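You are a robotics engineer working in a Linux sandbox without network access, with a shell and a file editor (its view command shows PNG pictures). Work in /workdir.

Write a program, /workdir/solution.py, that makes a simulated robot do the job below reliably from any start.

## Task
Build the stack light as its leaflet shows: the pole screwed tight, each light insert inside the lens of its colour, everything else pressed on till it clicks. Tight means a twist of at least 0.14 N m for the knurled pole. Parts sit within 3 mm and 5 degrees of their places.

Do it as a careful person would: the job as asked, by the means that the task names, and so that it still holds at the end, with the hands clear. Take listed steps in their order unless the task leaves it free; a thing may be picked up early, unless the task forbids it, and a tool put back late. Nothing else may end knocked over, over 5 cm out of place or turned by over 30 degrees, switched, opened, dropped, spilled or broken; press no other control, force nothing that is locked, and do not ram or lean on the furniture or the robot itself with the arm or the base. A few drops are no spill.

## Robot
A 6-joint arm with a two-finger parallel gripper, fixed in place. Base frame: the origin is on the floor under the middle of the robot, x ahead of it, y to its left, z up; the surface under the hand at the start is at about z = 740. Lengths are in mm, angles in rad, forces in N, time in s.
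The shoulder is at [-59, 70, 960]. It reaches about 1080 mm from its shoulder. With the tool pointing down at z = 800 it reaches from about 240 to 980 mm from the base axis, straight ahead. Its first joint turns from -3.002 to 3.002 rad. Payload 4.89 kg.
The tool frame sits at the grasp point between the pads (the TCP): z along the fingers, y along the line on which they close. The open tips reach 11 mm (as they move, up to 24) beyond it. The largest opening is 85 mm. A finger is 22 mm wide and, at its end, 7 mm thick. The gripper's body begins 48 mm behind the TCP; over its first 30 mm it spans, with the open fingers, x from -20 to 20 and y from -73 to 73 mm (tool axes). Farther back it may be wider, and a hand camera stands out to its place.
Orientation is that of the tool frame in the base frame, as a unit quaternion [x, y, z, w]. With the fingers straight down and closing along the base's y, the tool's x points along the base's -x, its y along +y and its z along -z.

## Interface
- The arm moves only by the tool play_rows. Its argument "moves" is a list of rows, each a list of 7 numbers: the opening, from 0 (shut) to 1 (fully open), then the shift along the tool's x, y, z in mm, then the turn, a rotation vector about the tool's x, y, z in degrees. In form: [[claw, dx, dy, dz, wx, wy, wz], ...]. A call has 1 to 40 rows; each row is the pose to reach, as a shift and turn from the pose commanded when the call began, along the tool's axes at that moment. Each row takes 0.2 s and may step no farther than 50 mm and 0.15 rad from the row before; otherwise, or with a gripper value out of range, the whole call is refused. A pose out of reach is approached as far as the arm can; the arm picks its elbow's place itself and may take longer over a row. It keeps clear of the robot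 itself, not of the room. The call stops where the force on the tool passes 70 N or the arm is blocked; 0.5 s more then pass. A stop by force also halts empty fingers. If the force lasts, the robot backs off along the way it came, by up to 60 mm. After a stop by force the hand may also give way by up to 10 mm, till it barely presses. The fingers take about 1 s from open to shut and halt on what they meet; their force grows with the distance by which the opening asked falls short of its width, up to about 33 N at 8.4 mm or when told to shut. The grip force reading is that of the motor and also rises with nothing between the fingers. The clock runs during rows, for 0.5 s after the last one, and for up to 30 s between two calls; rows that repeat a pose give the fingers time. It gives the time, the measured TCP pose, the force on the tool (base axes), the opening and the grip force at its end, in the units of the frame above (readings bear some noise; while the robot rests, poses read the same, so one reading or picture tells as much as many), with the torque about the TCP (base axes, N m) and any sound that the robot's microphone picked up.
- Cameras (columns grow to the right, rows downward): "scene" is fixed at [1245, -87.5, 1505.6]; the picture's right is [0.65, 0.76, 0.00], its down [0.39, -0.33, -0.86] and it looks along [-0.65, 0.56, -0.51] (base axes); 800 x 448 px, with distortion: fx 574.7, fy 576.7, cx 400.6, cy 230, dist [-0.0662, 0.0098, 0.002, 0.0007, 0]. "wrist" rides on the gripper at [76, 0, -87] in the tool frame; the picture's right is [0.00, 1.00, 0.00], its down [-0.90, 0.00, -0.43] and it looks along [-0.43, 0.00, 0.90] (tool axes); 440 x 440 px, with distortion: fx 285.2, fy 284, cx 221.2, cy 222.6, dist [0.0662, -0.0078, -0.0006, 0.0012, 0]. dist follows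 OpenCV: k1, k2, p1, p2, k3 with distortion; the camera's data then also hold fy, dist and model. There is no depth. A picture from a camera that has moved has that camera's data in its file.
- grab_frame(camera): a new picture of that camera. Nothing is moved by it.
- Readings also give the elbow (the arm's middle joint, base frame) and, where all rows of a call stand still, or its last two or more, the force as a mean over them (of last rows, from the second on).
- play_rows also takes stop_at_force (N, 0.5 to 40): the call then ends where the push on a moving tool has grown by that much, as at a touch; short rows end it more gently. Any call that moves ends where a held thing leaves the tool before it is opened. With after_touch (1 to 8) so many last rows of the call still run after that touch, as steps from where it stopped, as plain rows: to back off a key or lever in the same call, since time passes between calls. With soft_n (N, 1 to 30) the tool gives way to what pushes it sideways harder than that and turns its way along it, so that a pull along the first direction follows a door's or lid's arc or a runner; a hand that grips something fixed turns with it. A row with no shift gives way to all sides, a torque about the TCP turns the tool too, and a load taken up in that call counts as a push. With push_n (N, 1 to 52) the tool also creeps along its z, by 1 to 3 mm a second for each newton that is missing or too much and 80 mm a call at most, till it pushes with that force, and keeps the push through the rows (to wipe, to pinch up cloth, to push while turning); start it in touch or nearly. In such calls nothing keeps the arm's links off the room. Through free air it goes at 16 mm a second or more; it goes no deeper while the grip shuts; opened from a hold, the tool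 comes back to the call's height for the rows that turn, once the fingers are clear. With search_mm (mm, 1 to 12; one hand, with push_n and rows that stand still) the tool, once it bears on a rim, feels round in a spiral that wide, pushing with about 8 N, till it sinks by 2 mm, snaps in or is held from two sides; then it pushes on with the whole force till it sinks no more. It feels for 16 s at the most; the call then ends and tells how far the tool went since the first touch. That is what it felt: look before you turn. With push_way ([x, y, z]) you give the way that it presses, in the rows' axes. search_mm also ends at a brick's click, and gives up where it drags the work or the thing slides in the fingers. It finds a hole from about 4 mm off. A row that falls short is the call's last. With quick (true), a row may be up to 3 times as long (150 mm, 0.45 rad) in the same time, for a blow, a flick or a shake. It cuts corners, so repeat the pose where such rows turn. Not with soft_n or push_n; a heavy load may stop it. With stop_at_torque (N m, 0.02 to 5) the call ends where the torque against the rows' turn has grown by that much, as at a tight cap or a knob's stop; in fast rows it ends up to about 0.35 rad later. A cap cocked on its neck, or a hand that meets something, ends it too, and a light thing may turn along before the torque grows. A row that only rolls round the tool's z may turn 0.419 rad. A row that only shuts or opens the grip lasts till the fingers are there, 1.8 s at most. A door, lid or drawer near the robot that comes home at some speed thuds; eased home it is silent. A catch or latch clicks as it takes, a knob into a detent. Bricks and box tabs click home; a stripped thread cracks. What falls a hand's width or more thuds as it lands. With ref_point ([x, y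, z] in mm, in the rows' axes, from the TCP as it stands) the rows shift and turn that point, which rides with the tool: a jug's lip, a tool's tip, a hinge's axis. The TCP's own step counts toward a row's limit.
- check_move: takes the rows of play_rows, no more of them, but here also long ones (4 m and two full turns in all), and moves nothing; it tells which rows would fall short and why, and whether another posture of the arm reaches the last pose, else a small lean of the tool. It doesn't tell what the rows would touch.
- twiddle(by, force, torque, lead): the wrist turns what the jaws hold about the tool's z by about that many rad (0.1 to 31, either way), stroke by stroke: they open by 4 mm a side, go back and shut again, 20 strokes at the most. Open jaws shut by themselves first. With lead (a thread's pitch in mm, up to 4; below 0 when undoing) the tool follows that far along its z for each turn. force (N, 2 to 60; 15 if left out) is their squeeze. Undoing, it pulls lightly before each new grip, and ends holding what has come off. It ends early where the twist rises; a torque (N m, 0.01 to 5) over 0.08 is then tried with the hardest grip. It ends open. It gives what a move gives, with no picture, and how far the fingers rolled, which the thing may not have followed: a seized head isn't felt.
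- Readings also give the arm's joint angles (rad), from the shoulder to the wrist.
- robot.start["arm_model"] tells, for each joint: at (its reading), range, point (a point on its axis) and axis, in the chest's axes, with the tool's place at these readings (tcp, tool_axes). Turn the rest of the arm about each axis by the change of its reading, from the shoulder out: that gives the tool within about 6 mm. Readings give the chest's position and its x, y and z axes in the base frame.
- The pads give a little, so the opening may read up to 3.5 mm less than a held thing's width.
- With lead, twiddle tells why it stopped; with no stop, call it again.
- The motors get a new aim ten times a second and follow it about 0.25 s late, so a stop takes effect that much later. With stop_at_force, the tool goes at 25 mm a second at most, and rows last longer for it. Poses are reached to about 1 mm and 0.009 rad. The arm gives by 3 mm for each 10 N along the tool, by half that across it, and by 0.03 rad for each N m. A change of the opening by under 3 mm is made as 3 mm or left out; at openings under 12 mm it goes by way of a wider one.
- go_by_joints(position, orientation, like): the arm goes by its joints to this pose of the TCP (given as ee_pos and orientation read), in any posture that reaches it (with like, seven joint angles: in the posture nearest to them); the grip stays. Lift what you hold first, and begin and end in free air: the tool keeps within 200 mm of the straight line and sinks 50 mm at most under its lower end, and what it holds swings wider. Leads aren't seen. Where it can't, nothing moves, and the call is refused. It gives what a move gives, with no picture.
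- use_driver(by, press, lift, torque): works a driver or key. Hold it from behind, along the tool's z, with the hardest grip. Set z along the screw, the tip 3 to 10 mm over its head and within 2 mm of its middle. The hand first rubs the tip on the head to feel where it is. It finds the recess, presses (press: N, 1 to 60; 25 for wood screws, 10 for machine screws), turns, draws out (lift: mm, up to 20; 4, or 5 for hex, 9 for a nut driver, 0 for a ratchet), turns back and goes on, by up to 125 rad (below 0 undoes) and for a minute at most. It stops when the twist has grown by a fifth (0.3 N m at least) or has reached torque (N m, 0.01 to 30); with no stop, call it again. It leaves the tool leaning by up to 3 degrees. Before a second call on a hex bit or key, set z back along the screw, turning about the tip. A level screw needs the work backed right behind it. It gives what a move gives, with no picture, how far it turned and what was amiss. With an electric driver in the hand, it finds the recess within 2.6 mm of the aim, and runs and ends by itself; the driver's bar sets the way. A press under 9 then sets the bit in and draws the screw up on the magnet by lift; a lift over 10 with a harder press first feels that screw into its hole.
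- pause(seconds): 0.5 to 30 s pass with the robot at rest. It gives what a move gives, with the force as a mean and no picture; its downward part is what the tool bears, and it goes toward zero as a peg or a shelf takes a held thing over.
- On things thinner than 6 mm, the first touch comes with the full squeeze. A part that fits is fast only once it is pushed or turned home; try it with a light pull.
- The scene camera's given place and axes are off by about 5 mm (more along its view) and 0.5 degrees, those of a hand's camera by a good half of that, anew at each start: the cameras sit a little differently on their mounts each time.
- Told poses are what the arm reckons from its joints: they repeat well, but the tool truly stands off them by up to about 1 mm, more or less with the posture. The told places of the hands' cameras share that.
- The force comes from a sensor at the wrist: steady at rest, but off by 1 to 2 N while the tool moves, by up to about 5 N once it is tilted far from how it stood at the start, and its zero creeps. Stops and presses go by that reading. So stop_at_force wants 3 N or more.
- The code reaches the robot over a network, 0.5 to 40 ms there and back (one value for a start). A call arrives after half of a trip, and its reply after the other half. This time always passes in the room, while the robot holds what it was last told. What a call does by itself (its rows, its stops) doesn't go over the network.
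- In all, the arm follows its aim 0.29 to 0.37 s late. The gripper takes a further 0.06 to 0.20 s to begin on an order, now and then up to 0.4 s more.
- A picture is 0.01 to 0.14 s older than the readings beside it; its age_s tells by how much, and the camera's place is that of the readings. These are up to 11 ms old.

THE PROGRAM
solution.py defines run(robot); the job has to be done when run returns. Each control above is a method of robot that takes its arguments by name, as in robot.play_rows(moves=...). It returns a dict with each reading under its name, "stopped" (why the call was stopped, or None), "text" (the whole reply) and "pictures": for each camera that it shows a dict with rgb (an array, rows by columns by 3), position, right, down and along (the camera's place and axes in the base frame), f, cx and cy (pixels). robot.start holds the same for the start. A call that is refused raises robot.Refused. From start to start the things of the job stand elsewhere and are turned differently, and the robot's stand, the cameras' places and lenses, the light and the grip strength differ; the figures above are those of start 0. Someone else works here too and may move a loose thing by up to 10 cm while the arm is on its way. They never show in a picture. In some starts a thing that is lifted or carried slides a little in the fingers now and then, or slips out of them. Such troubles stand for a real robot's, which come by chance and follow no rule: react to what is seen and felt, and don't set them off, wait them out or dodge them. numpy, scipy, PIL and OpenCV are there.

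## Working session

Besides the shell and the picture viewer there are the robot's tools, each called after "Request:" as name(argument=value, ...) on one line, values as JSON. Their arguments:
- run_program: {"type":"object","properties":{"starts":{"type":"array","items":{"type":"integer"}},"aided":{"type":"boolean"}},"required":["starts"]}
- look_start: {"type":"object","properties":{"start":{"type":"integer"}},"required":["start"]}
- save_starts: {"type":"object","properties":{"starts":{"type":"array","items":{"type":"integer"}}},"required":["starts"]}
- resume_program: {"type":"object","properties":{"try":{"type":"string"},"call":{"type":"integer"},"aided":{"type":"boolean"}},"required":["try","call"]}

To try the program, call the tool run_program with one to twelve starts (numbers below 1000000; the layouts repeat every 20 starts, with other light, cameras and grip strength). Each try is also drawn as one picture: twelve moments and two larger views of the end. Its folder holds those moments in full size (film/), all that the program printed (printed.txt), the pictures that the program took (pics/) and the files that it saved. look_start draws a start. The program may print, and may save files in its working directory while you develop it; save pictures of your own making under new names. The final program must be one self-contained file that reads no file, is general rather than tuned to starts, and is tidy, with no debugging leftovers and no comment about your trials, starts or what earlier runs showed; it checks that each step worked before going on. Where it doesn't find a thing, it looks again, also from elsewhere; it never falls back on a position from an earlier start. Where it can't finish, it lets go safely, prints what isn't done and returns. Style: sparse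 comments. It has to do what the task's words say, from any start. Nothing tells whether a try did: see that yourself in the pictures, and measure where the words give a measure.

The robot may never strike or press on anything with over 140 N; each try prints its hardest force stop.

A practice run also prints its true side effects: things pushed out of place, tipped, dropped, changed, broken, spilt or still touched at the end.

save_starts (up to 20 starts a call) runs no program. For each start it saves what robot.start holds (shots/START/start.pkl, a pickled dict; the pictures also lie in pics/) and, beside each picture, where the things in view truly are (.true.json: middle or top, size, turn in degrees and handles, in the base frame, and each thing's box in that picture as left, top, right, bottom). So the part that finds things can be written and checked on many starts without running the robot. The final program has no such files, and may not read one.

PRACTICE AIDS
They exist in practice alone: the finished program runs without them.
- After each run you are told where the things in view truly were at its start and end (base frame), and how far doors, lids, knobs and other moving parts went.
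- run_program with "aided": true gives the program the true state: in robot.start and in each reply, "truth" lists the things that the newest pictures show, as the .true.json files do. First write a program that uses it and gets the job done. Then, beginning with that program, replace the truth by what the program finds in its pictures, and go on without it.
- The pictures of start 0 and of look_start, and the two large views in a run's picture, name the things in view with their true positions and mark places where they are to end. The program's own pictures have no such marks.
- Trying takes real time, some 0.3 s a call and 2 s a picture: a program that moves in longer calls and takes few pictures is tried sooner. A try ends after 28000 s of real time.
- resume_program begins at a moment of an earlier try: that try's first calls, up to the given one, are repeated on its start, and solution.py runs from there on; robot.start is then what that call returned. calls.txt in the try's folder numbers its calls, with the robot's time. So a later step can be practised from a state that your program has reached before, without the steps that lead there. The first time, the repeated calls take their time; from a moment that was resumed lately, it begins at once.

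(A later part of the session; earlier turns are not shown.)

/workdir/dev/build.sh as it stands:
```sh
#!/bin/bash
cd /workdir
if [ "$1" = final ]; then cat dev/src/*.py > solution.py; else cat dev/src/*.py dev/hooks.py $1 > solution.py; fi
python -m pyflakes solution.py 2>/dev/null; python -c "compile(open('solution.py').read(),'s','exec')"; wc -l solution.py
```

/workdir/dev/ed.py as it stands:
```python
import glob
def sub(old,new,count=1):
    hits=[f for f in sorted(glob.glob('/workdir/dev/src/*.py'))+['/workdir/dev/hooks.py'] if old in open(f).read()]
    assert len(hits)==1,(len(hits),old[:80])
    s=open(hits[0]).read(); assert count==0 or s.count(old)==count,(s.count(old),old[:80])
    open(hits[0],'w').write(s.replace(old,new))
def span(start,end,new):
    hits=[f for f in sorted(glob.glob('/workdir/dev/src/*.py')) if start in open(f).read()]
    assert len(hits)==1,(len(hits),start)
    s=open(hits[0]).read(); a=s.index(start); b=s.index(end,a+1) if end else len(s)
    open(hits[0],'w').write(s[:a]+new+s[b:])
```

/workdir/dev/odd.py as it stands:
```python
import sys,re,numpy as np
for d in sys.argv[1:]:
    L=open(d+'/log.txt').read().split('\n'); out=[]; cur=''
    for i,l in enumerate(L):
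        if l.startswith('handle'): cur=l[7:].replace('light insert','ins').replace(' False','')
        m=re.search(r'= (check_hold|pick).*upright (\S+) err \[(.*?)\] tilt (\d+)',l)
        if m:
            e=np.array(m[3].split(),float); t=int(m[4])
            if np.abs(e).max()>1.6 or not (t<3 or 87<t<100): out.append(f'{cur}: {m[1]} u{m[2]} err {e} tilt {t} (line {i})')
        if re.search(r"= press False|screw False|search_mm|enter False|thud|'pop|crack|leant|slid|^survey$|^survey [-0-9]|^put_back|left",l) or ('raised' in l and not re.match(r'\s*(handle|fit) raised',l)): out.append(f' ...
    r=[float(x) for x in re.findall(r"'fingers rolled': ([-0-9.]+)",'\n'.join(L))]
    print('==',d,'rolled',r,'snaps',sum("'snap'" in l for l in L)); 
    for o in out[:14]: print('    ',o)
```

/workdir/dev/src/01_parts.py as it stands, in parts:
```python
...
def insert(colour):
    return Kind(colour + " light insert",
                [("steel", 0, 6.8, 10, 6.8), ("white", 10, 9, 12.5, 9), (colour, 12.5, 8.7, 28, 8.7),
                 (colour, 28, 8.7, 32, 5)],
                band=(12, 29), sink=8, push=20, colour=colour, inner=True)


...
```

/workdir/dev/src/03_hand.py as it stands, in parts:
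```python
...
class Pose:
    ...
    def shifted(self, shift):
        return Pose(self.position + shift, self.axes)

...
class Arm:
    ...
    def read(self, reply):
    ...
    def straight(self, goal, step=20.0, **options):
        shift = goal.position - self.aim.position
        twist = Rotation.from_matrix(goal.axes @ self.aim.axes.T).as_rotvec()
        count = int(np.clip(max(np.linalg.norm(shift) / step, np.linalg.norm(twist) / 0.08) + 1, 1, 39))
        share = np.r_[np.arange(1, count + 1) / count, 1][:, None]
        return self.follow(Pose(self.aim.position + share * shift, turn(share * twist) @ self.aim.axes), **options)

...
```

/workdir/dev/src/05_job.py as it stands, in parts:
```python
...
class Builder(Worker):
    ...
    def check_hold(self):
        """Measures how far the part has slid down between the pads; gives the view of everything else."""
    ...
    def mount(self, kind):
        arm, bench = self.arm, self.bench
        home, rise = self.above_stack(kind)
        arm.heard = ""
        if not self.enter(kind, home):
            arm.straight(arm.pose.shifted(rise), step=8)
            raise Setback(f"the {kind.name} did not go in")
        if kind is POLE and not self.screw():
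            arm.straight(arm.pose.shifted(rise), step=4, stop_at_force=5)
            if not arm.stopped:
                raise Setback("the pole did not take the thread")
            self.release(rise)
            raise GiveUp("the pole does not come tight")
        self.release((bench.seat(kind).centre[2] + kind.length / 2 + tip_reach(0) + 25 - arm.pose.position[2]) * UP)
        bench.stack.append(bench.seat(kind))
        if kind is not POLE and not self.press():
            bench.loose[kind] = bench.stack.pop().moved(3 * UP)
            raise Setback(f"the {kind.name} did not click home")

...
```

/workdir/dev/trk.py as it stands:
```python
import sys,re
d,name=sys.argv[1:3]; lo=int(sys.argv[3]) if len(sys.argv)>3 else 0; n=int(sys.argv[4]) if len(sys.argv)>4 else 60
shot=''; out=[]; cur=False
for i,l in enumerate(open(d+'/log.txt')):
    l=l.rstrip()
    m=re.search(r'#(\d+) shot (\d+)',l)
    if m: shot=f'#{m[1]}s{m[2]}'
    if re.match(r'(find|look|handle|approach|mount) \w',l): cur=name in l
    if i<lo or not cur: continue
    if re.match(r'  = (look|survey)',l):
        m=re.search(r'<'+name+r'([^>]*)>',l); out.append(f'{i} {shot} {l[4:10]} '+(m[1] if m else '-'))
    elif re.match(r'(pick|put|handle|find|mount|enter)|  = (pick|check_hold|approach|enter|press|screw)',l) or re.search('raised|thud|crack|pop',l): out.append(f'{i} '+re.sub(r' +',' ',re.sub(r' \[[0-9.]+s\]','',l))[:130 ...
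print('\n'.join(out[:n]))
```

```bash
cd /workdir && sed -n 228,262p runs/021_start45/log.txt | cut -c1-250; echo ...; sed -n 395,432p runs/021_start45/log.txt | cut -c1-250; echo; sed -n 118,150p runs/021_start49/log.txt | cut -c1-250
```

```text
   #146 rows5  t 338.0 p [370.4 575.2 878.4] F [ 0.3 -0.7 -0.1] M [0.1, 0.05, 0.0] w 45.9 28.3  
check_hold
   #148 shot 27
  = check_hold V [0.6 0.  7.4] upright 0.0 err [ 0.2  0.  -0.1] tilt 0 [0.3s]
   #149 rows2  t 340.4 p [370.2 575.6 878.3] F [ 0.4 -0.5 -0.3] M [0.07, 0.06, -0.01] w 45.9 28.4  
enter terminal base P[369.7 575.6 832.4] h90 t0.00
   #150 rows7 {'stop_at_force': 5} t 342.4 p [369.7 575.9 851. ] F [ 0.7 -1.  -0.3] M [0.13, 0.1, 0.01] w 45.9 28.7  
      miss [-0.   0.3 -0.3] [ 0.4 -0.1 -0. ]
DROP terminal base [  0.   1. 111.] stack 1
   #151 rows1  t 343.4 p [369.7 575.9 851.1] F [ 0.8 -0.9  0.1] M [0.13, 0.11, 0.02] w 53.9 0.1  
   #152 rows1  t 345.2 p [369.7 575.9 851.3] F [ 0.8 -0.9  0.3] M [0.12, 0.12, 0.01] w 45.9 28.5  
   #153 rows3 {'stop_at_force': 5} t 346.4 p [369.7 575.7 851.2] F [ 0.5 -0.6  0.4] M [0.13, 0.06, 0.01] w 45.9 29.4 stopped in row 3: the force on the tool changed by as much as was aske {'stopped in row 3': "the force on the tool changed by as much
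      miss [0.  0.1 3.8] [ 0.3 -0.   0. ]
   #154 rows17 {'stop_at_force': 4} t 347.6 p [369.7 575.7 851.2] F [ 0.4 -0.8  0.7] M [0.14, 0.05, 0.01] w 45.9 28.8 stopped in row 3: the force on the tool changed by as much as was aske {'stopped in row 3': "the force on the tool changed by as muc
      miss [ 0.   0.1 22.8] [ 0.3 -0.   0. ]
   #155 rows17 {'stop_at_force': 5} t 348.9 p [369.7 575.7 851.2] F [ 0.8 -0.9  0.6] M [0.15, 0.1, 0.0] w 45.9 28.5 stopped in row 4: the force on the tool changed by as much as was aske {'stopped in row 4': "the force on the tool changed by as much 
      miss [ 0.   0.1 22.8] [ 0.3 -0.   0. ]
   #156 rows8 {'push_n': 8, 'search_mm': 4} t 354.8 p [369.4 577.1 851.4] F [-0.1 -0.9  7.8] M [0.14, 0.06, 0.02] w 45.9 28.8 stopped in row 8: it sank and bears again, or is held from two sides;  {'the tool went since the first touch': [-0.1, 1.4, 0
   #157 rows8 {'push_n': 1} t 357.1 p [369.4 577.  851.7] F [ 0.5 -1.   1.3] M [0.15, 0.08, 0.0] w 45.9 28.4  
   #158 rows8 {'push_n': 8, 'search_mm': 8} t 361.7 p [369.7 575.1 851.6] F [ 0.  -1.9  7.4] M [0.1, 0.11, -0.01] w 45.9 28.9 stopped in row 8: it sank and bears again, or is held from two sides;  {'the tool went since the first touch': [0.0, -2.0, 0
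   #159 rows8 {'push_n': 1} t 364.0 p [369.7 575.1 851.6] F [ 0.7 -0.6  1.1] M [0.11, 0.11, 0.0] w 45.9 28.5  
  = enter False  [0.0s]
   #160 rows7  t 366.0 p [369.5 575.  897.2] F [ 0.2 -0.4 -0.8] M [0.07, 0.04, -0.02] w 45.9 28.6  
   mount raised Setback('the terminal base did not go in')
   handle raised Setback('the terminal base did not go in')
put_back
put P[328.6 695.3 768.4] h90 t0.00 up
   #161 rows3  t 367.4 p [369.6 575.  899.8] F [ 0.4 -0.5 -0.9] M [0.09, 0.05, -0.01] w 45.9 28.2  
   #162 rows6  t 369.1 p [329.2 695.2 899.7] F [ 0.3 -1.2  0.1] M [0.18, 0.04, -0.01] w 17.7 1.2 stopped in row 6: the held thing left the tool; the commanded pose is  {'heard': 'thud', 'stopped in row 6': 'the held thing left the tool; the commanded
   #163 rows4  t 370.6 p [329.5 695.5 939.6] F [ 0.4 -1.1 -0.6] M [0.16, 0.06, -0.03] w 0.0 23.2  
   put raised Setback('the terminal base slipped out of the fingers')
  = put_back   [0.2s]
handle terminal base False
approach terminal base False
find terminal base
...
   #243 shot 42
  = look <red lens up [342.1 476.4 766. ] h0 err [ 0.1 -0.6  0. ] tilt 0> <terminal base up [369.1 575.4 828. ] h0 err [-0.9  0.4  2. ] tilt 0>  [0.3s]
  = approach (G(P[369.1 575.4 834.8] h15 t0.00 w46 c-0.2), None, None)  [5.8s]
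pick G(P[369.1 575.4 834.8] h15 t0.00 w46 c-0.2)
   #244 rows2  t 507.1 p [369.1 575.6 891.1] F [ 0.6 -0.7  0.5] M [0.11, 0.09, 0.02] w 60.8 0.1  
   #245 rows14 {'stop_at_force': 5} t 510.6 p [369.  574.8 835.2] F [ 0.3 -0.8  0.6] M [0.11, 0.05, 0.03] w 60.8 0.1  
      miss [-0.1 -0.6  0.4] [ 0.  -0.1  0.1]
   #246 rows1  t 512.4 p [369.  574.8 835.3] F [ 0.2 -0.7  0.7] M [0.1, 0.02, 0.03] w 45.6 28.3  
   #247 rows7  t 514.4 p [369.  575.1 909.6] F [ 0.5 -0.5 -0.5] M [0.09, 0.06, -0.01] w 45.6 28.5  
  = pick  [-0.2  0.   7.3] upright -0.1 err [-1.8  0.1  1.3] tilt 0 [0.0s]
mount terminal base
   #248 rows3  t 515.7 p [369.1 574.9 878.1] F [ 0.2 -0.7  0. ] M [0.1, 0.04, 0.01] w 45.6 27.7  
check_hold
   #250 shot 43
  = check_hold V [-0.2  0.   7.3] upright -0.1 err [-1.8 -0.   1.9] tilt 0 [0.2s]
   #251 rows2  t 518.0 p [369.  574.9 878.2] F [ 0.3 -0.8  0. ] M [0.11, 0.04, 0.01] w 45.6 28.5  
enter terminal base P[369.5 575.  832.3] h15 t-0.00
   #252 rows9 {'stop_at_force': 5} t 520.4 p [369.8 575.8 847.8] F [ 0.2 -0.8  0.2] M [0.1, 0.04, 0.01] w 45.6 28.1  
      miss [0.3 0.8 0.5] [0.1 0.  0.1]
   #253 rows14 {'stop_at_force': 4} t 521.9 p [369.8 575.4 844.5] F [ 0.1 -0.7  0.5] M [0.06, 0.11, 0.0] w 45.6 27.8 stopped in row 5: the force on the tool changed by as much as was aske {'stopped in row 5': "the force on the tool changed by as much
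      miss [ 0.3  0.4 16.2] [0.1 0.  0.1]
   #254 rows12 {'stop_at_force': 5} t 523.2 p [369.5 575.1 844.1] F [-0.1 -1.2  0.3] M [0.08, 0.1, 0.0] w 45.6 27.3 stopped in row 4: the force on the tool changed by as much as was aske {'stopped in row 4': "the force on the tool changed by as much 
      miss [ 0.   0.1 15.8] [0.1 0.  0.1]
   #255 rows8 {'push_n': 8, 'search_mm': 4} t 527.6 p [368.5 575.2 835.1] F [-2.1 -2.   6. ] M [0.12, 0.02, 0.0] w 45.6 28.0 stopped in row 8: it sank and bears again, or is held from two sides;  {'the tool went since the first touch': [-1.0, 0.1, -8
   #256 rows8 {'push_n': 1} t 529.9 p [368.5 575.1 835.2] F [ 0.3 -0.7  0.6] M [0.1, 0.06, 0.01] w 45.6 27.7  
  = enter True  [0.0s]
   #257 rows1  t 531.1 p [368.5 575.1 835.2] F [ 0.4 -0.7  0.4] M [0.11, 0.06, 0.0] w 60.5 0.1  
   #258 rows7  t 533.1 p [368.8 575.4 895. ] F [ 0.2 -0.4 -0.3] M [0.06, 0.05, -0.01] w 60.5 0.1  
press
   #259 rows2 {'stop_at_force': 5} t 534.1 p [369.7 574.7 894.9] F [ 0.1 -0.4 -0.1] M [0.05, 0.03, -0.02] w 60.5 0.0  
      miss [ 0.  -0.4 -0.3] [0. 0. 0.]
   #260 rows1  t 535.8 p [369.7 574.7 895. ] F [ 0.1 -0.3 -0.2] M [0.05, 0.02, -0.01] w 0.0 21.5  
   #261 rows6 {'stop_at_force': 5} t 537.6 p [369.7 574.8 878.8] F [ 0.2 -0.4  0.5] M [0.05, 0.04, 0.02] w 0.0 21.8  
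      miss [ 0.  -0.3  0.6] [0. 0. 0.]
   #262 rows11 {'stop_at_force': 4} t 539.7 p [370.2 575.7 871. ] F [ 0.4 -0.8  1. ] M [0.12, 0.06, 0.01] w 0.0 21.6 stopped in row 8: the force on the tool changed by as much as was aske {'stopped in row 8': "the force on the tool changed by as much
      miss [0.5 0.6 6.8] [0. 0. 0.]
   #263 rows8 {'push_n': 30} t 541.9 p [370.2 575.6 869.6] F [-1.9 -3.4 24.6] M [0.0, 0.28, 0.03] w 0.0 19.3  {'heard': 'snap'}
   #264 rows8 {'push_n': 1} t 544.1 p [369.7 574.8 869.6] F [ 0.1 -0.9  4.3] M [0.11, 0.03, 0.01] w 0.0 21.2  

   #85 rows7  t 141.4 p [393.  631.6 862.7] F [ 0.2  0.1 -0.9] M [-0.01, 0.04, 0.0] w 21.6 29.8  
  = pick  [ 0.3  0.  19.5] upright 0.0 err [ 0.2 -0.6  0.2] tilt 0 [0.0s]
mount knurled pole
   #86 rows3  t 142.7 p [393.  631.5 900.2] F [-0.1  0.  -1. ] M [-0.01, 0.0, -0.02] w 21.6 29.8  
   #87 rows6  t 144.6 p [491.1 533.1 853.5] F [-0.3  0.  -0.7] M [-0.01, -0.04, 0.0] w 21.6 29.6  
check_hold
   #89 shot 19
  = check_hold V [ 0.3  0.  19.5] upright 0.0 err [ 0.1 -1.1 -0.1] tilt 0 [0.2s]
   #90 rows2  t 146.9 p [491.  534.1 853.2] F [ 0.  -0.1 -0.6] M [0.0, -0.03, 0.0] w 21.6 29.9  
enter knurled pole P[491.2 534.  807.5] h-240 t0.00
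   #91 rows8 {'stop_at_force': 5} t 149.1 p [491.1 533.8 822. ] F [-0.1  0.  -0.2] M [0.0, -0.02, 0.01] w 21.6 30.4  
      miss [-0.1 -0.2 -0.5] [ 0.2  0.1 -0.3]
DROP knurled pole [-0.  0. 83.] stack 0
   #92 rows1  t 150.2 p [491.1 533.8 822. ] F [0.  0.  0.2] M [0.0, 0.0, 0.02] w 30.4 0.2  
   #93 rows1  t 151.4 p [491.3 533.9 822.1] F [0.6 0.4 0.3] M [0.02, -0.02, 0.02] w 21.6 29.8  
   #94 rows2 {'stop_at_force': 5} t 152.5 p [491.3 533.9 822.1] F [0.3 0.2 0.3] M [-0.02, 0.0, -0.02] w 21.6 29.9  
      miss [ 0.1 -0.1 -0.4] [0.1 0.1 0.3]
   #95 rows14 {'stop_at_force': 4} t 153.7 p [491.3 533.9 822.1] F [0.2 0.1 0.5] M [-0.02, -0.01, -0.02] w 21.6 29.8 stopped in row 4: the force on the tool changed by as much as was aske {'stopped in row 4': "the force on the tool changed by as much
      miss [ 0.1 -0.1 18.6] [0.1 0.1 0.3]
   #96 rows14 {'stop_at_force': 5} t 155.0 p [491.3 533.9 822.1] F [0.3 0.3 0.6] M [-0.03, 0.0, -0.02] w 21.6 29.6 stopped in row 4: the force on the tool changed by as much as was aske {'stopped in row 4': "the force on the tool changed by as much a
      miss [ 0.1 -0.1 18.6] [0.1 0.1 0.3]
   #97 rows8 {'push_n': 8, 'search_mm': 4} t 160.8 p [491.1 533.9 821.9] F [-1.5 -0.3  7.9] M [0.02, 0.04, 0.01] w 21.6 29.9 stopped in row 8: it sank and bears again, or is held from two sides;  {'the tool went since the first touch': [-0.2, 0.0, -0
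   #98 rows8 {'push_n': 1} t 163.1 p [491.2 534.  821.9] F [0.4 0.4 1. ] M [-0.02, 0.03, 0.02] w 21.6 29.8  
   #99 rows8 {'push_n': 8, 'search_mm': 8} t 168.4 p [491.2 534.1 821.8] F [-0.7 -0.3  8.1] M [0.04, -0.01, 0.04] w 21.6 29.8 stopped in row 8: it sank and bears again, or is held from two sides;  {'the tool went since the first touch': [0.0, 0.1, -0
   #100 rows8 {'push_n': 1} t 170.6 p [491.2 534.1 821.8] F [-0.2 -0.2  1.5] M [-0.01, -0.01, 0.03] w 21.6 29.8  
  = enter False  [0.0s]
   #101 rows7  t 172.7 p [490.9 534.2 866.8] F [ 0.1 -0.2 -0.7] M [0.02, -0.01, -0.04] w 21.6 30.0  
   mount raised Setback('the knurled pole did not go in')
   handle raised Setback('the knurled pole did not go in')
put_back
put P[391.8 632.6 787.5] h-225 t0.00 up
   #102 rows3  t 174.2 p [492.  533.8 899.7] F [ 0.2  0.1 -1. ] M [-0.02, 0.03, -0.01] w 21.6 29.6  
   #103 rows2  t 175.4 p [470.  560.  890.3] F [ 0.3 -0.3  0. ] M [0.06, 0.03, 0.01] w 0.0 24.0 stopped in row 2: the held thing left the tool; the commanded pose is  {'stopped in row 2': 'the held thing left the tool; the commanded pose is now the m
```

```bash
cd /workdir && cat > /tmp/e1.py <<'EOF'
import sys; sys.path.insert(0,'dev')
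from ed import *
sub('''            arm.straight(arm.pose.shifted(rise), step=8)
            raise Setback''','''            arm.straight(arm.pose.shifted(rise), step=8)
            self.check_hold()
            raise Setback''')
EOF
python /tmp/e1.py; dev/build.sh
```

```text
1698 solution.py
```

Request:
run_program(starts=[50,51,52,53,54,55,56,57,58,59,60,61], aided=true)

```text
start 50: the program ran to its end; ended at 803 s after 384 calls; force stops 0; side effects: none; picture: runs/022_start50/film.png
truly, at the start (base frame, mm): knurled pole middle [456.0, 578.0, 754.0], turned 164.0 degrees; black terminal base middle [209.0, 664.0, 761.0], turned 145.0 degrees; green light insert middle [197.0, 775.0, 749.0], turned 170.0 degrees; green lens middle [261.0, 754.0, 766.0], turned 68.0 degrees; orange light insert middle [406.0, 497.0, 749.0], turned 143.0 degrees; orange lens middle [436.0, 824.0, 766.0], turned 174.0 degrees; red light insert middle [494.0, 749.0, 749.0], turned 5.0 degrees; red lens middle [447.0, 692.0, 766.0], turned 151.0 degrees; black top cover middle [64.0, 709.0, 748.0], turned 165.0 degrees
truly, at the end (base frame, mm): knurled pole middle [320.0, 675.0, 788.0], turned -162.0 degrees; black terminal base middle [320.0, 675.0, 825.0], turned 130.0 degrees; green lens middle [320.0, 675.0, 862.0], turned 68.0 degrees; orange lens middle [320.0, 675.0, 904.0], turned -126.0 degrees; red lens middle [320.0, 675.0, 946.0], turned 151.0 degrees; black top cover middle [320.0, 675.0, 971.0], turned 149.0 degrees
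calls 384 shots 46 time 802.8 cpu 44

start 51: the program ran to its end; ended at 788 s after 404 calls; force stops 0; side effects: none; picture: runs/022_start51/film.png
truly, at the start (base frame, mm): knurled pole middle [722.0, -628.0, 754.0], turned -77.0 degrees; black terminal base middle [563.0, -114.0, 761.0], turned 165.0 degrees; green light insert middle [359.0, -71.0, 749.0], turned 19.0 degrees; green lens middle [559.0, -416.0, 766.0], turned -131.0 degrees; orange light insert middle [675.0, -338.0, 749.0], turned -60.0 degrees; orange lens middle [708.0, -132.0, 766.0], turned 17.0 degrees; red light insert middle [649.0, -164.0, 749.0], turned -82.0 degrees; red lens middle [659.0, -540.0, 766.0], turned 60.0 degrees; black top cover middle [605.0, -37.0, 748.0], turned 18.0 degrees
truly, at the end (base frame, mm): knurled pole middle [575.0, -320.0, 788.0], turned -114.0 degrees; black terminal base middle [575.0, -320.0, 825.0], turned 150.0 degrees; green lens middle [575.0, -320.0, 862.0], turned -131.0 degrees; orange lens middle [575.0, -320.0, 904.0], turned 2.0 degrees; red lens middle [575.0, -320.0, 946.0], turned 60.0 degrees; black top cover middle [575.0, -320.0, 971.0], turned -12.0 degrees
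calls 404 shots 51 time 788.4 cpu 50

start 52: the program ran to its end; ended at 752 s after 362 calls; force stops 0; side effects: none; picture: runs/022_start52/film.png
truly, at the start (base frame, mm): knurled pole middle [380.0, 538.0, 754.0], turned 16.0 degrees; black terminal base middle [388.0, 694.0, 761.0], turned 157.0 degrees; green light insert middle [217.0, 884.0, 749.0], turned 140.0 degrees; green lens middle [605.0, 633.0, 766.0], turned -91.0 degrees; orange light insert middle [592.0, 550.0, 749.0], turned -146.0 degrees; orange lens middle [212.0, 673.0, 766.0], turned 110.0 degrees; red light insert middle [345.0, 619.0, 749.0], turned -111.0 degrees; red lens middle [587.0, 725.0, 766.0], turned -91.0 degrees; black top cover middle [303.0, 500.0, 748.0], turned -100.0 degrees; brass cup holder middle [50.0, 615.0, 763.0], turned -90.0 degrees; brass cup holder middle [-10.0, 615.0, 763.0], turned -90.0 degrees; black thumb nut middle [112.0, 645.0, 747.0], turned -90.0 degrees; brass cup holder middle [50.0, 670.0, 763.0], turned -90.0 degrees; brass cup holder middle [-10.0, 670.0, 763.0], turned -90.0 degrees; red suction cup middle [60.0, 725.0, 755.0], turned -90.0 degrees; red suction cup middle [-5.0, 725.0, 755.0], turned -90.0 degrees
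truly, at the end (base frame, mm): knurled pole middle [470.0, 675.0, 788.0], turned 20.0 degrees; black terminal base middle [470.0, 675.0, 825.0], turned 158.0 degrees; green lens middle [470.0, 675.0, 862.0], turned -76.0 degrees; orange lens middle [470.0, 675.0, 904.0], turned 95.0 degrees; red lens middle [470.0, 675.0, 947.0], turned -91.0 degrees; black top cover middle [470.0, 675.0, 971.0], turned -100.0 degrees
Trying again: there is no clear way.
Trying again: there is no clear way.
calls 362 shots 43 time 751.9 cpu 45

start 53: the program ran to its end; ended at 838 s after 406 calls; force stops 0; side effects: none; picture: runs/022_start53/film.png
truly, at the start (base frame, mm): knurled pole middle [401.0, 824.0, 754.0], turned -93.0 degrees; black terminal base middle [171.0, 789.0, 761.0], turned -125.0 degrees; green light insert middle [258.0, 739.0, 749.0], turned 160.0 degrees; green lens middle [480.0, 647.0, 766.0], turned -145.0 degrees; orange light insert middle [501.0, 828.0, 749.0], turned 12.0 degrees; orange lens middle [62.0, 921.0, 766.0], turned 143.0 degrees; red light insert middle [137.0, 546.0, 749.0], turned -76.0 degrees; red lens middle [653.0, 751.0, 766.0], turned 29.0 degrees; black top cover middle [303.0, 608.0, 748.0], turned -91.0 degrees; brass cup holder middle [-50.0, 665.0, 763.0], turned -90.0 degrees; black thumb nut middle [12.0, 695.0, 747.0], turned -90.0 degrees; brass cup holder middle [-110.0, 665.0, 763.0], turned -90.0 degrees; brass cup holder middle [-50.0, 720.0, 763.0], turned -90.0 degrees; brass cup holder middle [-110.0, 720.0, 763.0], turned -90.0 degrees; red suction cup middle [-40.0, 775.0, 755.0], turned -90.0 degrees
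truly, at the end (base frame, mm): knurled pole middle [370.0, 725.0, 788.0], turned -11.0 degrees; black terminal base middle [370.0, 725.0, 825.0], turned -141.0 degrees; green lens middle [370.0, 725.0, 862.0], turned -130.0 degrees; orange lens middle [370.0, 725.0, 904.0], turned 173.0 degrees; red lens middle [370.0, 725.0, 947.0], turned 43.0 degrees; black top cover middle [370.0, 725.0, 971.0], turned -91.0 degrees
calls 406 shots 49 time 838.5 cpu 49

start 54: the program ran to its end; ended at 808 s after 398 calls; force stops 0; side effects: none; picture: runs/022_start54/film.png
truly, at the start (base frame, mm): knurled pole middle [223.0, 596.0, 754.0], turned 79.0 degrees; black terminal base middle [354.0, 761.0, 761.0], turned -87.0 degrees; green light insert middle [283.0, 822.0, 749.0], turned -148.0 degrees; green lens middle [506.0, 733.0, 766.0], turned -175.0 degrees; orange light insert middle [376.0, 576.0, 749.0], turned 129.0 degrees; orange lens middle [39.0, 733.0, 766.0], turned 40.0 degrees; red light insert middle [85.0, 662.0, 749.0], turned -26.0 degrees; red lens middle [621.0, 691.0, 766.0], turned 30.0 degrees; black top cover middle [191.0, 715.0, 748.0], turned -147.0 degrees
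truly, at the end (base frame, mm): knurled pole middle [320.0, 675.0, 788.0], turned 3.0 degrees; black terminal base middle [320.0, 675.0, 825.0], turned -87.0 degrees; green lens middle [320.0, 675.0, 862.0], turned -160.0 degrees; orange lens middle [320.0, 675.0, 904.0], turned 10.0 degrees; red lens middle [320.0, 675.0, 947.0], turned 45.0 degrees; black top cover middle [320.0, 675.0, 971.0], turned -161.0 degrees
Trying again: the knurled pole slipped out of the fingers.
Trying again: the orange light insert slipped out of the fingers.
!! 220 {'heard': 'thud', 'stopped in row 4': 'the held thing left the tool; the commanded pose is now the measured one'}
Trying again: the orange light insert slipped out of the fingers.
Trying again: the orange light insert slipped out of the fingers.
calls 398 shots 49 time 808.2 cpu 46

start 55: the program ran to its end; ended at 718 s after 367 calls; force stops 0; side effects: none; picture: runs/022_start55/film.png
truly, at the start (base frame, mm): knurled pole middle [442.0, 526.0, 754.0], turned -150.0 degrees; black terminal base middle [37.0, 499.0, 761.0], turned 155.0 degrees; green light insert middle [347.0, 447.0, 749.0], turned 146.0 degrees; green lens middle [413.0, 625.0, 766.0], turned 119.0 degrees; orange light insert middle [167.0, 499.0, 749.0], turned -42.0 degrees; orange lens middle [117.0, 580.0, 766.0], turned -9.0 degrees; red light insert middle [232.0, 664.0, 749.0], turned 107.0 degrees; red lens middle [549.0, 711.0, 766.0], turned -100.0 degrees; black top cover middle [50.0, 696.0, 748.0], turned -37.0 degrees
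truly, at the end (base frame, mm): knurled pole middle [270.0, 575.0, 788.0], turned -165.0 degrees; black terminal base middle [270.0, 575.0, 825.0], turned 140.0 degrees; green lens middle [270.0, 575.0, 862.0], turned 134.0 degrees; orange lens middle [270.0, 575.0, 904.0], turned -24.0 degrees; red lens middle [270.0, 575.0, 946.0], turned -85.0 degrees; black top cover middle [270.0, 575.0, 971.0], turned -66.0 degrees
calls 367 shots 43 time 717.5 cpu 45

start 56: the program ran to its end; ended at 841 s after 426 calls; force stops 0; side effects: none; picture: runs/022_start56/film.png
truly, at the start (base frame, mm): knurled pole middle [200.0, 649.0, 754.0], turned 69.0 degrees; black terminal base middle [267.0, 523.0, 761.0], turned 81.0 degrees; green light insert middle [200.0, 848.0, 749.0], turned -100.0 degrees; green lens middle [487.0, 676.0, 766.0], turned 148.0 degrees; orange light insert middle [303.0, 842.0, 749.0], turned -60.0 degrees; orange lens middle [406.0, 588.0, 766.0], turned 33.0 degrees; red light insert middle [403.0, 786.0, 749.0], turned 21.0 degrees; red lens middle [311.0, 607.0, 766.0], turned 9.0 degrees; black top cover middle [121.0, 818.0, 748.0], turned 14.0 degrees; black thumb nut middle [-38.0, 695.0, 747.0], turned -90.0 degrees; brass cup holder middle [-100.0, 665.0, 763.0], turned -90.0 degrees
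truly, at the end (base frame, mm): knurled pole middle [320.0, 725.0, 788.0], turned 25.0 degrees; black terminal base middle [320.0, 725.0, 825.0], turned 81.0 degrees; green lens middle [320.0, 725.0, 862.0], turned 158.0 degrees; orange lens middle [320.0, 725.0, 904.0], turned 48.0 degrees; red lens middle [320.0, 725.0, 946.0], turned 9.0 degrees; black top cover middle [320.0, 725.0, 971.0], turned 2.0 degrees
!! 187 {'heard': 'thud', 'stopped in row 5': 'the held thing left the tool; the commanded pose is now the measured one'}
Trying again: the green lens slipped out of the fingers.
Trying again: the fingers did not get the orange light insert.
calls 426 shots 52 time 841.3 cpu 57

start 57: the program ran to its end; ended at 797 s after 391 calls; force stops 0; side effects: none; picture: runs/022_start57/film.png
truly, at the start (base frame, mm): knurled pole middle [618.0, 608.0, 754.0], turned -122.0 degrees; black terminal base middle [205.0, 585.0, 761.0], turned -40.0 degrees; green light insert middle [308.0, 515.0, 749.0], turned 121.0 degrees; green lens middle [511.0, 579.0, 766.0], turned 51.0 degrees; orange light insert middle [622.0, 713.0, 749.0], turned 170.0 degrees; orange lens middle [452.0, 700.0, 766.0], turned -127.0 degrees; red light insert middle [71.0, 628.0, 749.0], turned 113.0 degrees; red lens middle [306.0, 699.0, 766.0], turned -129.0 degrees; black top cover middle [171.0, 744.0, 748.0], turned -17.0 degrees
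truly, at the end (base frame, mm): knurled pole middle [420.0, 575.0, 788.0], turned -55.0 degrees; black terminal base middle [420.0, 575.0, 825.0], turned -55.0 degrees; green lens middle [420.0, 575.0, 862.0], turned 63.0 degrees; orange lens middle [420.0, 575.0, 904.0], turned -124.0 degrees; red lens middle [420.0, 575.0, 947.0], turned -144.0 degrees; black top cover middle [420.0, 575.0, 971.0], turned -47.0 degrees
!! 130 {'heard': 'thud', 'stopped in row 4': 'the held thing left the tool; the commanded pose is now the measured one'}
Trying again: the green light insert slipped out of the fingers.
!! 184 {'heard': 'thud', 'stopped in row 5': 'the held thing left the tool; the commanded pose is now the measured one'}
Trying again: the green lens slipped out of the fingers.
calls 391 shots 47 time 796.7 cpu 36

start 58: the program ran to its end; ended at 812 s after 401 calls; force stops 0; side effects: none; picture: runs/022_start58/film.png
truly, at the start (base frame, mm): knurled pole middle [559.0, 649.0, 754.0], turned 144.0 degrees; black terminal base middle [98.0, 820.0, 761.0], turned -87.0 degrees; green light insert middle [242.0, 644.0, 749.0], turned 75.0 degrees; green lens middle [516.0, 486.0, 766.0], turned -154.0 degrees; orange light insert middle [720.0, 784.0, 749.0], turned 4.0 degrees; orange lens middle [565.0, 730.0, 766.0], turned 131.0 degrees; red light insert middle [272.0, 875.0, 749.0], turned -76.0 degrees; red lens middle [433.0, 833.0, 766.0], turned -175.0 degrees; black top cover middle [448.0, 634.0, 748.0], turned 22.0 degrees; brass cup holder middle [-60.0, 665.0, 763.0], turned -90.0 degrees; brass cup holder middle [0.0, 665.0, 763.0], turned -90.0 degrees; brass cup holder middle [-60.0, 720.0, 763.0], turned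 -90.0 degrees; brass cup holder middle [0.0, 720.0, 763.0], turned -90.0 degrees; black thumb nut middle [62.0, 695.0, 747.0], turned -90.0 degrees; red suction cup middle [-55.0, 775.0, 755.0], turned -90.0 degrees; red suction cup middle [10.0, 775.0, 755.0], turned -90.0 degrees
truly, at the end (base frame, mm): knurled pole middle [420.0, 725.0, 788.0], turned -37.0 degrees; black terminal base middle [420.0, 725.0, 825.0], turned -116.0 degrees; green lens middle [420.0, 725.0, 862.0], turned -139.0 degrees; orange lens middle [420.0, 725.0, 904.0], turned 131.0 degrees; red lens middle [420.0, 725.0, 947.0], turned 170.0 degrees; black top cover middle [420.0, 725.0, 971.0], turned 23.0 degrees
calls 401 shots 47 time 812.4 cpu 50

start 59: the program ran to its end; ended at 755 s after 374 calls; force stops 0; side effects: none; picture: runs/022_start59/film.png
truly, at the start (base frame, mm): knurled pole middle [243.0, 688.0, 754.0], turned 46.0 degrees; black terminal base middle [243.0, 597.0, 761.0], turned -23.0 degrees; green light insert middle [41.0, 650.0, 749.0], turned 41.0 degrees; green lens middle [584.0, 583.0, 766.0], turned 104.0 degrees; orange light insert middle [661.0, 676.0, 749.0], turned -149.0 degrees; orange lens middle [454.0, 440.0, 766.0], turned -100.0 degrees; red light insert middle [90.0, 569.0, 749.0], turned 164.0 degrees; red lens middle [486.0, 632.0, 766.0], turned -164.0 degrees; black top cover middle [213.0, 445.0, 748.0], turned 116.0 degrees; black thumb nut middle [12.0, 595.0, 747.0], turned -90.0 degrees; brass cup holder middle [-50.0, 565.0, 763.0], turned -90.0 degrees; brass cup holder middle [-50.0, 620.0, 763.0], turned -90.0 degrees; red suction cup middle [-40.0, 675.0, 755.0], turned -90.0 degrees
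truly, at the end (base frame, mm): knurled pole middle [370.0, 625.0, 788.0], turned 15.0 degrees; black terminal base middle [370.0, 625.0, 825.0], turned -38.0 degrees; green lens middle [370.0, 625.0, 862.0], turned 119.0 degrees; orange lens middle [370.0, 625.0, 904.0], turned -85.0 degrees; red lens middle [370.0, 625.0, 947.0], turned -164.0 degrees; black top cover middle [370.0, 625.0, 971.0], turned 116.0 degrees
calls 374 shots 45 time 755.5 cpu 40

start 60: the program ran to its end; ended at 786 s after 383 calls; force stops 0; side effects: none; picture: runs/022_start60/film.png
truly, at the start (base frame, mm): knurled pole middle [760.0, 685.0, 754.0], turned 10.0 degrees; black terminal base middle [266.0, 656.0, 761.0], turned 46.0 degrees; green light insert middle [340.0, 556.0, 749.0], turned -8.0 degrees; green lens middle [394.0, 740.0, 766.0], turned -91.0 degrees; orange light insert middle [595.0, 667.0, 749.0], turned -85.0 degrees; orange lens middle [140.0, 553.0, 766.0], turned 113.0 degrees; red light insert middle [493.0, 646.0, 749.0], turned 48.0 degrees; red lens middle [470.0, 773.0, 766.0], turned 62.0 degrees; black top cover middle [411.0, 483.0, 748.0], turned 98.0 degrees
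truly, at the end (base frame, mm): knurled pole middle [420.0, 625.0, 788.0], turned -1.0 degrees; black terminal base middle [420.0, 625.0, 825.0], turned 31.0 degrees; green lens middle [420.0, 625.0, 862.0], turned -100.0 degrees; orange lens middle [420.0, 625.0, 904.0], turned 98.0 degrees; red lens middle [420.0, 625.0, 946.0], turned 61.0 degrees; black top cover middle [420.0, 625.0, 971.0], turned 114.0 degrees
calls 383 shots 46 time 786.3 cpu 42

start 61: the program ran to its end; ended at 740 s after 374 calls; force stops 0; side effects: none; picture: runs/022_start61/film.png
truly, at the start (base frame, mm): knurled pole middle [549.0, 677.0, 754.0], turned -150.0 degrees; black terminal base middle [463.0, 584.0, 761.0], turned 120.0 degrees; green light insert middle [201.0, 599.0, 749.0], turned 37.0 degrees; green lens middle [334.0, 506.0, 766.0], turned -149.0 degrees; orange light insert middle [536.0, 521.0, 749.0], turned 138.0 degrees; orange lens middle [466.0, 671.0, 766.0], turned 95.0 degrees; red light insert middle [219.0, 681.0, 749.0], turned 105.0 degrees; red lens middle [368.0, 756.0, 766.0], turned 143.0 degrees; black top cover middle [317.0, 432.0, 748.0], turned 8.0 degrees; brass cup holder middle [-50.0, 565.0, 763.0], turned -90.0 degrees; brass cup holder middle [-50.0, 620.0, 763.0], turned -90.0 degrees; brass cup holder middle [-110.0, 565.0, 763.0], turned -90.0 degrees; brass cup holder middle [-110.0, 620.0, 763.0], turned -90.0 degrees; black thumb nut middle [12.0, 595.0, 747.0], turned -90.0 degrees; red suction cup middle [-40.0, 675.0, 755.0], turned -90.0 degrees; red suction cup middle [-105.0, 675.0, 755.0], turned -90.0 degrees
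truly, at the end (base frame, mm): knurled pole middle [370.0, 625.0, 788.0], turned 25.0 degrees; black terminal base middle [370.0, 625.0, 825.0], turned 135.0 degrees; green lens middle [370.0, 625.0, 862.0], turned -149.0 degrees; orange lens middle [370.0, 625.0, 904.0], turned 95.0 degrees; red lens middle [370.0, 625.0, 946.0], turned 100.0 degrees; black top cover middle [370.0, 625.0, 971.0], turned 22.0 degrees
Trying again: the knurled pole slipped out of the fingers.
calls 374 shots 45 time 740.3 cpu 45
```

```bash
cd /workdir; python dev/odd.py runs/022_* | cut -c1-190; python dev/trk.py runs/022_start54 "orange light insert" 0 70 | cut -c1-170
```

```text
== runs/022_start50 rolled [17.628, 3.159] snaps 8
== runs/022_start51 rolled [17.802, 0.681] snaps 8
     terminal base: #113 rows8 {'push_n': 8, 'search_mm': 4} t 275.1 p [ 573.8 -320.6  833.7] F [0.5 1.6 4.1] M [0.02, 0.2, -0.02] w 46.0 35.6 stopped in row 8: it sank a (line 168)
     orange lens: survey (line 464)
== runs/022_start52 rolled [18.867] snaps 8
     red ins: approach raised Setback('there is no clear way') (line 438)
     red ins: approach raised Setback('there is no clear way') (line 443)
== runs/022_start53 rolled [17.628, 1.361] snaps 8
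== runs/022_start54 rolled [18.151, 0.489] snaps 8
     knurled pole: #62 rows7  t 111.5 p [199.4 555.  861.9] F [-0.5 -0.2  0.3] M [0.02, -0.08, 0.0] w 0.0 20.3 stopped in row 7: the held thing left the tool; the comman (line 75)
     knurled pole: pick raised Setback('the knurled pole slipped out of the fingers') (line 77)
     orange ins: #207 rows20  t 457.9 p [387.  537.6 843.2] F [-2.   0.1  0.5] M [-0.05, -0.28, -0.14] w 0.0 25.1 stopped in row 17: the held thing left the tool; the  (line 349)
     orange ins: put raised Setback('the orange light insert slipped out of the fingers') (line 351)
     orange ins: #220 rows4  t 481.9 p [411.  501.2 900.3] F [-0.1  0.5 -1.2] M [-0.16, -0.06, 0.0] w 0.0 25.1 stopped in row 4: the held thing left the tool; the comm (line 375)
     orange ins: put raised Setback('the orange light insert slipped out of the fingers') (line 377)
     orange ins: #252 rows19  t 542.8 p [334.8 550.2 841.8] F [ 0.7  0.2 -1.6] M [-0.06, -0.04, -0.02] w 0.0 22.7 stopped in row 17: the held thing left the tool; the  (line 435)
     orange ins: put raised Setback('the orange light insert slipped out of the fingers') (line 437)
     top cover: check_hold u-0.1 err [-0.  -0.2  0.1] tilt 3 (line 685)
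== runs/022_start55 rolled [18.5] snaps 8
     knurled pole: check_hold u58.1 err [-2.1 -0.5  0.2] tilt 0 (line 51)
     red ins: pick u-41.2 err [-1.7 -1.5 -0.6] tilt 89 (line 493)
== runs/022_start56 rolled [18.151, 0.349] snaps 8
     green ins: #167 rows8 {'push_n': 8, 'search_mm': 4} t 382.9 p [320.2 725.6 875.5] F [-1.3 -0.5  8.3] M [-0.08, -0.06, -0.01] w 17.6 28.0 stopped in row 8: it san (line 274)
     green lens: #187 rows5  t 418.2 p [487.  675.2 959.5] F [-0.5  0.3  0.2] M [-0.05, -0.08, -0.01] w 16.0 1.2 stopped in row 5: the held thing left the tool; the co (line 312)
     green lens: mount raised Setback('the green lens slipped out of the fingers') (line 314)
     orange ins: pick raised Setback('the fingers did not get the orange light insert') (line 394)
== runs/022_start57 rolled [16.93, 1.85] snaps 8
     green ins: #130 rows7  t 315.6 p [345.3 537.1 944.5] F [ 0.   0.9 -0.5] M [-0.14, -0.03, -0.01] w 0.0 29.8 stopped in row 4: the held thing left the tool; the co (line 202)
     green ins: mount raised Setback('the green light insert slipped out of the fingers') (line 204)
     green lens: #184 rows5  t 412.4 p [510.3 579.  959.7] F [ 0.2  0.9 -0.3] M [-0.11, 0.03, -0.03] w 30.0 1.0 stopped in row 5: the held thing left the tool; the com (line 306)
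     green lens: mount raised Setback('the green lens slipped out of the fingers') (line 308)
     orange lens: check_hold u0.0 err [-0.6 -0.4 -2.4] tilt 1 (line 493)
     red ins: pick u57.4 err [-0.4 -1.8  0.2] tilt 90 (line 535)
== runs/022_start58 rolled [17.453, 1.414] snaps 8
== runs/022_start59 rolled [18.431] snaps 8
== runs/022_start60 rolled [17.802, 0.681] snaps 8
     red ins True: check_hold u-89.8 err [-1.2  1.2 -0.8] tilt 101 (line 49)
     green ins: pick u-41.4 err [-1.7 -0.1  0.5] tilt 90 (line 232)
     orange ins: pick u-41.1 err [-1.4 -1.9  0.4] tilt 90 (line 394)
     top cover: check_hold u0.1 err [-1.7  0.4 -0.5] tilt 1 (line 652)
== runs/022_start61 rolled [17.977, 0.663] snaps 8
     knurled pole: #78 rows7  t 133.6 p [448.9 444.7 863. ] F [ 0.4 -0.4  0.3] M [0.06, 0.06, -0.02] w 0.0 25.5 stopped in row 7: the held thing left the tool; the comma (line 107)
     knurled pole: pick raised Setback('the knurled pole slipped out of the fingers') (line 109)
331 handle orange light insert False
339 #202s30 look <  side [376.4 575.6 749. ] h-51 err [ 0.4 -0.4  0. ] tilt 90
340  = approach (G(P[385. 564.9 766.4] h-51 t0.85 w17.4 c1.2), P[388.3 519.5 769.7] h-240 t-0.72, up) 
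341 pick G(P[385. 564.9 766.4] h-51 t0.85 w17.4 c1.2)
347  = pick [-4.2 0. 22.1] upright -41.2 err [-0.2 -0.8 -0.5] tilt 90
348 put P[388.3 519.5 769.7] h-240 t-0.72 up
351  put raised Setback('the orange light insert slipped out of the fingers')
352  handle raised Setback('the orange light insert slipped out of the fingers')
353 handle orange light insert False
355 find orange light insert
359 #211s31 look <  side [418.3 489.5 749. ] h123 err [-0.7  0.5  0. ] tilt 90
365 #215s32 look <  side [419.3 489.2 749. ] h123 err [0.3 0.2 0. ] tilt 90
366  = approach (G(P[411.3 501.5 768.5] h-57 t-0.57 w17.4 c2.8), P[413.4 520.7 770.6] h-45 t1.00, up) 
367 pick G(P[411.3 501.5 768.5] h-57 t-0.57 w17.4 c2.8)
373  = pick [-2.1 0. 24.2] upright 57.4 err [ 0.4 0.3 -0.7] tilt 90
374 put P[413.4 520.7 770.6] h-45 t1.00 up
375  #220 rows4 t 481.9 p [411. 501.2 900.3] F [-0.1 0.5 -1.2] M [-0.16, -0.06, 0.0] w 0.0 25.1 stopped in row 4: the held thing left 
377  put raised Setback('the orange light insert slipped out of the fingers')
378  handle raised Setback('the orange light insert slipped out of the fingers')
379 handle orange light insert False
381 find orange light insert
385 #224s33 look <  side [383.6 529.4 749. ] h123 err [0.6 0.4 0. ] tilt 90
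391 #228s34 look <  side [383.2 528.8 749. ] h115 err [ 0.2 -0.2  0. ] tilt 90
392  = approach (G(P[381.3 532.9 766.4] h-65 t0.00 w17.4 c-0.4), P[376.4 537.7 766.4] h-45 t-0.00, side) 
393 pick G(P[381.3 532.9 766.4] h-65 t0.00 w17.4 c-0.4)
399  = pick [-4.1 0. 17.2] upright 89.7 err [-0.2 0.7 -0.4] tilt 89
400 put P[376.4 537.7 766.4] h-45 t-0.00 side
404  = check_hold V [-4.1 0. 17.2] upright 89.7 err [-0.4 -0.2 -0.6] tilt 89
406 #235s35 look   -
415 handle orange light insert False
423 #245s36 look <  side [377.2 532.5 749. ] h136 err [ 0.2 -0.5  0. ] tilt 90
424  = approach (G(P[366.6 542.7 768.5] h-44 t-0.57 w17.4 c2.3), P[340.7 539.7 770.6] h-195 t1.00, up) 
425 pick G(P[366.6 542.7 768.5] h-44 t-0.57 w17.4 c2.3)
431  = pick [-1.7 0. 24. ] upright 57.2 err [ 0. 0.4 -0.5] tilt 90
432 put P[340.7 539.7 770.6] h-195 t1.00 up
437  put raised Setback('the orange light insert slipped out of the fingers')
438  handle raised Setback('the orange light insert slipped out of the fingers')
439 handle orange light insert False
441 find orange light insert
445 #256s37 look <  up [348.1 575.7 756. ] h0 err [0.1 0.7 0. ] tilt 0
451 #260s38 look <  up [348.3 575.  756. ] h0 err [0.3 0.  0. ] tilt 0
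452  = approach (G(P[348.3 575. 776.4] h-210 t0.00 w17.4 c-0.6), None, None) 
453 pick G(P[348.3 575. 776.4] h-210 t0.00 w17.4 c-0.6)
459  = pick [ 0.2 0. 20.7] upright -0.2 err [0.2 0. 0.1] tilt 1
460 mount orange light insert
465  = check_hold V [ 0.2 0. 20.7] upright -0.2 err [-0.1 -0.5 -0.2] tilt 0
467 enter orange light insert P[319.9 674.8 916.7] h-210 t-0.00
472  = enter True 
486  = press True 
```

```bash
cd /workdir && cat > dev/slips.py <<'EOF'
import sys,re,collections,glob
C=collections.defaultdict(lambda:[0,0]); per=[]
for d in sys.argv[1:]:
    try: L=open(d+'/log.txt').read().split('\n')
    except: continue
    cur=None; n=0; k=0; kind=''
    for l in L:
        if l.startswith('handle'): kind=re.sub(r'(green|red|orange) ','',l[7:]).rsplit(' ',1)[0]
        m=re.match(r'pick G\(P.* t(\S+) w',l)
        if m: cur=(kind,m[1].replace('-0.00','0.00')); C[cur][0]+=1; k+=1
        if 'handle raised' in l and 'slipped' in l: C[cur][1]+=1; n+=1
    per.append((d.split('start')[1],n))
for k in sorted(C): print(k,C[k])
print(' '.join(f'{a}:{b}' for a,b in per))
EOF
python dev/slips.py runs/01[4-8]_* runs/020_* runs/022_*; sed -n 430,450p runs/022_start52/log.txt | cut -c1-220;  sed -n 380,400p runs/022_start56/log.txt | cut -c1-220; sed -n 450,470p runs/022_start51/log.txt | cut -c1-220
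```

```text
('', '-0.57') [1, 0]
('', '0.85') [4, 0]
('knurled pole', '-0.68') [30, 1]
('knurled pole', '0.00') [59, 2]
('knurled pole', '0.30') [7, 0]
('knurled pole', '0.57') [2, 0]
('knurled pole', '1.00') [10, 1]
('lens', '-0.57') [1, 0]
('lens', '0.00') [118, 5]
('lens', '0.30') [8, 0]
('lens', '0.57') [2, 0]
('lens', '0.85') [3, 0]
('light insert', '-0.30') [3, 1]
('light insert', '-0.57') [76, 5]
('light insert', '0.00') [164, 3]
('light insert', '0.30') [8, 0]
('light insert', '0.57') [10, 1]
('light insert', '0.85') [55, 7]
('terminal base', '0.00') [39, 0]
('terminal base', '0.30') [1, 0]
('top cover', '-0.57') [1, 0]
('top cover', '0.00') [42, 2]
('top cover', '0.85') [1, 0]
10:0 3:0 4:0 5:0 6:0 7:0 8:0 9:0 11:0 12:0 13:0 14:0 15:1 16:4 17:6 18:1 19:0 5:3 30:0 31:0 32:0 33:0 34:0 35:0 30:0 31:0 33:0 36:0 37:0 38:0 39:2 40:0 41:1 42:0 43:2 50:0 51:0 52:0 53:0 54:4 55:0 56:1 57:2 58:0 59:0 60:0 61:1
   #251 rows5  t 542.2 p [469.6 675.1 983.7] F [-0.2 -0.2  0.1] M [0.02, 0.02, -0.02] w 0.0 30.3  
  = press True  [0.0s]
  = mount   [0.4s]
  = handle   [1.3s]
  = fit   [1.9s]
fit red light insert
handle red light insert False
approach red light insert False
   #252 rows1  t 544.0 p [469.6 675.2 983.6] F [-0.3 -0.2  0.2] M [0.01, 0.03, 0.0] w 31.9 0.1  
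   approach raised Setback('there is no clear way')
   handle raised Setback('there is no clear way')
handle red light insert False
approach red light insert False
   #253 rows1  t 546.5 p [469.6 675.1 983.6] F [-0.3 -0.2  0.2] M [0.05, 0.01, -0.01] w 31.9 0.0  
   approach raised Setback('there is no clear way')
   handle raised Setback('there is no clear way')
handle red light insert False
approach red light insert False
   #254 rows1  t 549.8 p [469.6 675.1 983.6] F [-0.3 -0.2  0.1] M [0.02, 0.02, -0.01] w 31.9 0.1  
   #255 rows11  t 552.8 p [346.  624.  960.1] F [-0.2 -0.3  0.8] M [0.04, 0.0, 0.0] w 31.9 0.1  
   #256 rows5  t 554.5 p [345.5 623.5 841.5] F [0.  0.  0.2] M [0.01, 0.04, -0.02] w 31.9 0.0  
   #222 rows14 {'stop_at_force': 5} t 477.0 p [300.  846.3 766.3] F [-0.8 -0.1  1.1] M [-0.01, -0.13, 0.01] w 32.0 0.0  
      miss [-0.3 -0.1 -0.1] [ 0.3  0.3 -0.2]
   #223 rows1  t 478.4 p [300.  846.4 766.4] F [-0.7  0.4  0.7] M [-0.07, -0.09, 0.01] w 0.0 22.3  
   #224 rows1  t 479.8 p [300.  846.4 766.3] F [-0.6  0.5  0.7] M [-0.07, -0.13, -0.01] w 32.0 0.1  
   #225 rows8  t 482.0 p [300.2 846.9 841.9] F [0.  0.4 0.3] M [-0.06, 0.0, 0.0] w 32.0 0.1  
find orange light insert
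   #226 rows6  t 483.9 p [319.  814.7 985.8] F [-1.   0.1  0.1] M [-0.04, -0.13, -0.02] w 32.0 0.0  
look orange light insert
   #228 shot 33
  = look <top cover up [121.4 816.1 748.5] h0 err [ 0.4 -1.9  0.5] tilt 0> <red light insert side [403.9 785.5 749. ] h-160 err [ 0.9 -0.5 -0. ] tilt 90>  [0.3s]
   #229 rows8  t 487.5 p [420.1 774.7 968.1] F [-1.3  0.7  1.1] M [-0.16, -0.23, -0.02] w 32.0 0.0  
look orange light insert
   #231 shot 34
  = look <red light insert side [403.7 785.4 749. ] h-160 err [ 0.7 -0.6 -0. ] tilt 90> <orange light insert side [220.1 885.7 749. ] h154 err [ 1.1 -0.3 -0. ] tilt 90>  [0.5s]
  = find   [0.9s]
   pick raised Setback('the fingers did not get the orange light insert')
   handle raised Setback('the fingers did not get the orange light insert')
handle orange light insert False
approach orange light insert False
   #232 rows1  t 490.5 p [419.8 775.  968.1] F [-1.2  0.6  1.4] M [-0.18, -0.22, -0.01] w 32.0 0.1  
   #233 rows9  t 493.1 p [215.9 888.1 842.1] F [0.  0.9 0.5] M [-0.14, -0.02, -0.01] w 32.0 0.0  
      miss [0.3 0.2 0.1] [ 0.2 -0.2  0. ]
   #264 rows11 {'stop_at_force': 4} t 545.3 p [ 574.7 -320.8  937.9] F [0.2 0.3 0.4] M [-0.02, 0.06, -0.01] w 0.0 29.0 stopped in row 8: the force on the tool changed by as much as was aske {'stopped in row 8': "the forc
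      miss [ 0.5 -0.1  7.7] [ 0.2 -0.2  0. ]
   #265 rows8 {'push_n': 20} t 547.5 p [ 575.1 -321.   936.7] F [ 0.2  2.  17.2] M [0.02, 0.22, -0.03] w 0.0 26.2  {'heard': 'snap'}
   #266 rows8 {'push_n': 1} t 549.7 p [ 574.9 -320.7  936.9] F [1.3 0.9 3.2] M [-0.1, 0.17, -0.02] w 0.0 26.0  
   #267 rows4  t 551.1 p [ 573.4 -320.9  964.7] F [ 1.   0.6 -1.5] M [-0.08, 0.14, -0.02] w 0.0 28.7  
      miss [-0.8 -0.2 -1.5] [-0.1  0.3 -0. ]
  = press True  [0.0s]
  = mount   [0.4s]
  = handle   [1.5s]
  = fit   [7.0s]
fit orange lens
handle orange lens False
approach orange lens False
find orange lens
survey
   #268 rows20  t 555.8 p [ 449.3 -360.5 1002.1] F [ 1.   0.3 -0.4] M [-0.04, 0.13, -0.02] w 0.0 29.2  
   #269 rows10  t 558.4 p [ 391.7 -366.2 1014. ] F [ 1.3  0.4 -0.7] M [-0.04, 0.19, -0.03] w 0.0 28.8  
   #271 shot 36
   #272 rows7  t 561.5 p [ 396.9 -236.9  958.5] F [ 0.6  0.  -0.5] M [0.06, 0.07, 0.02] w 0.0 28.6  
   #274 shot 37
```

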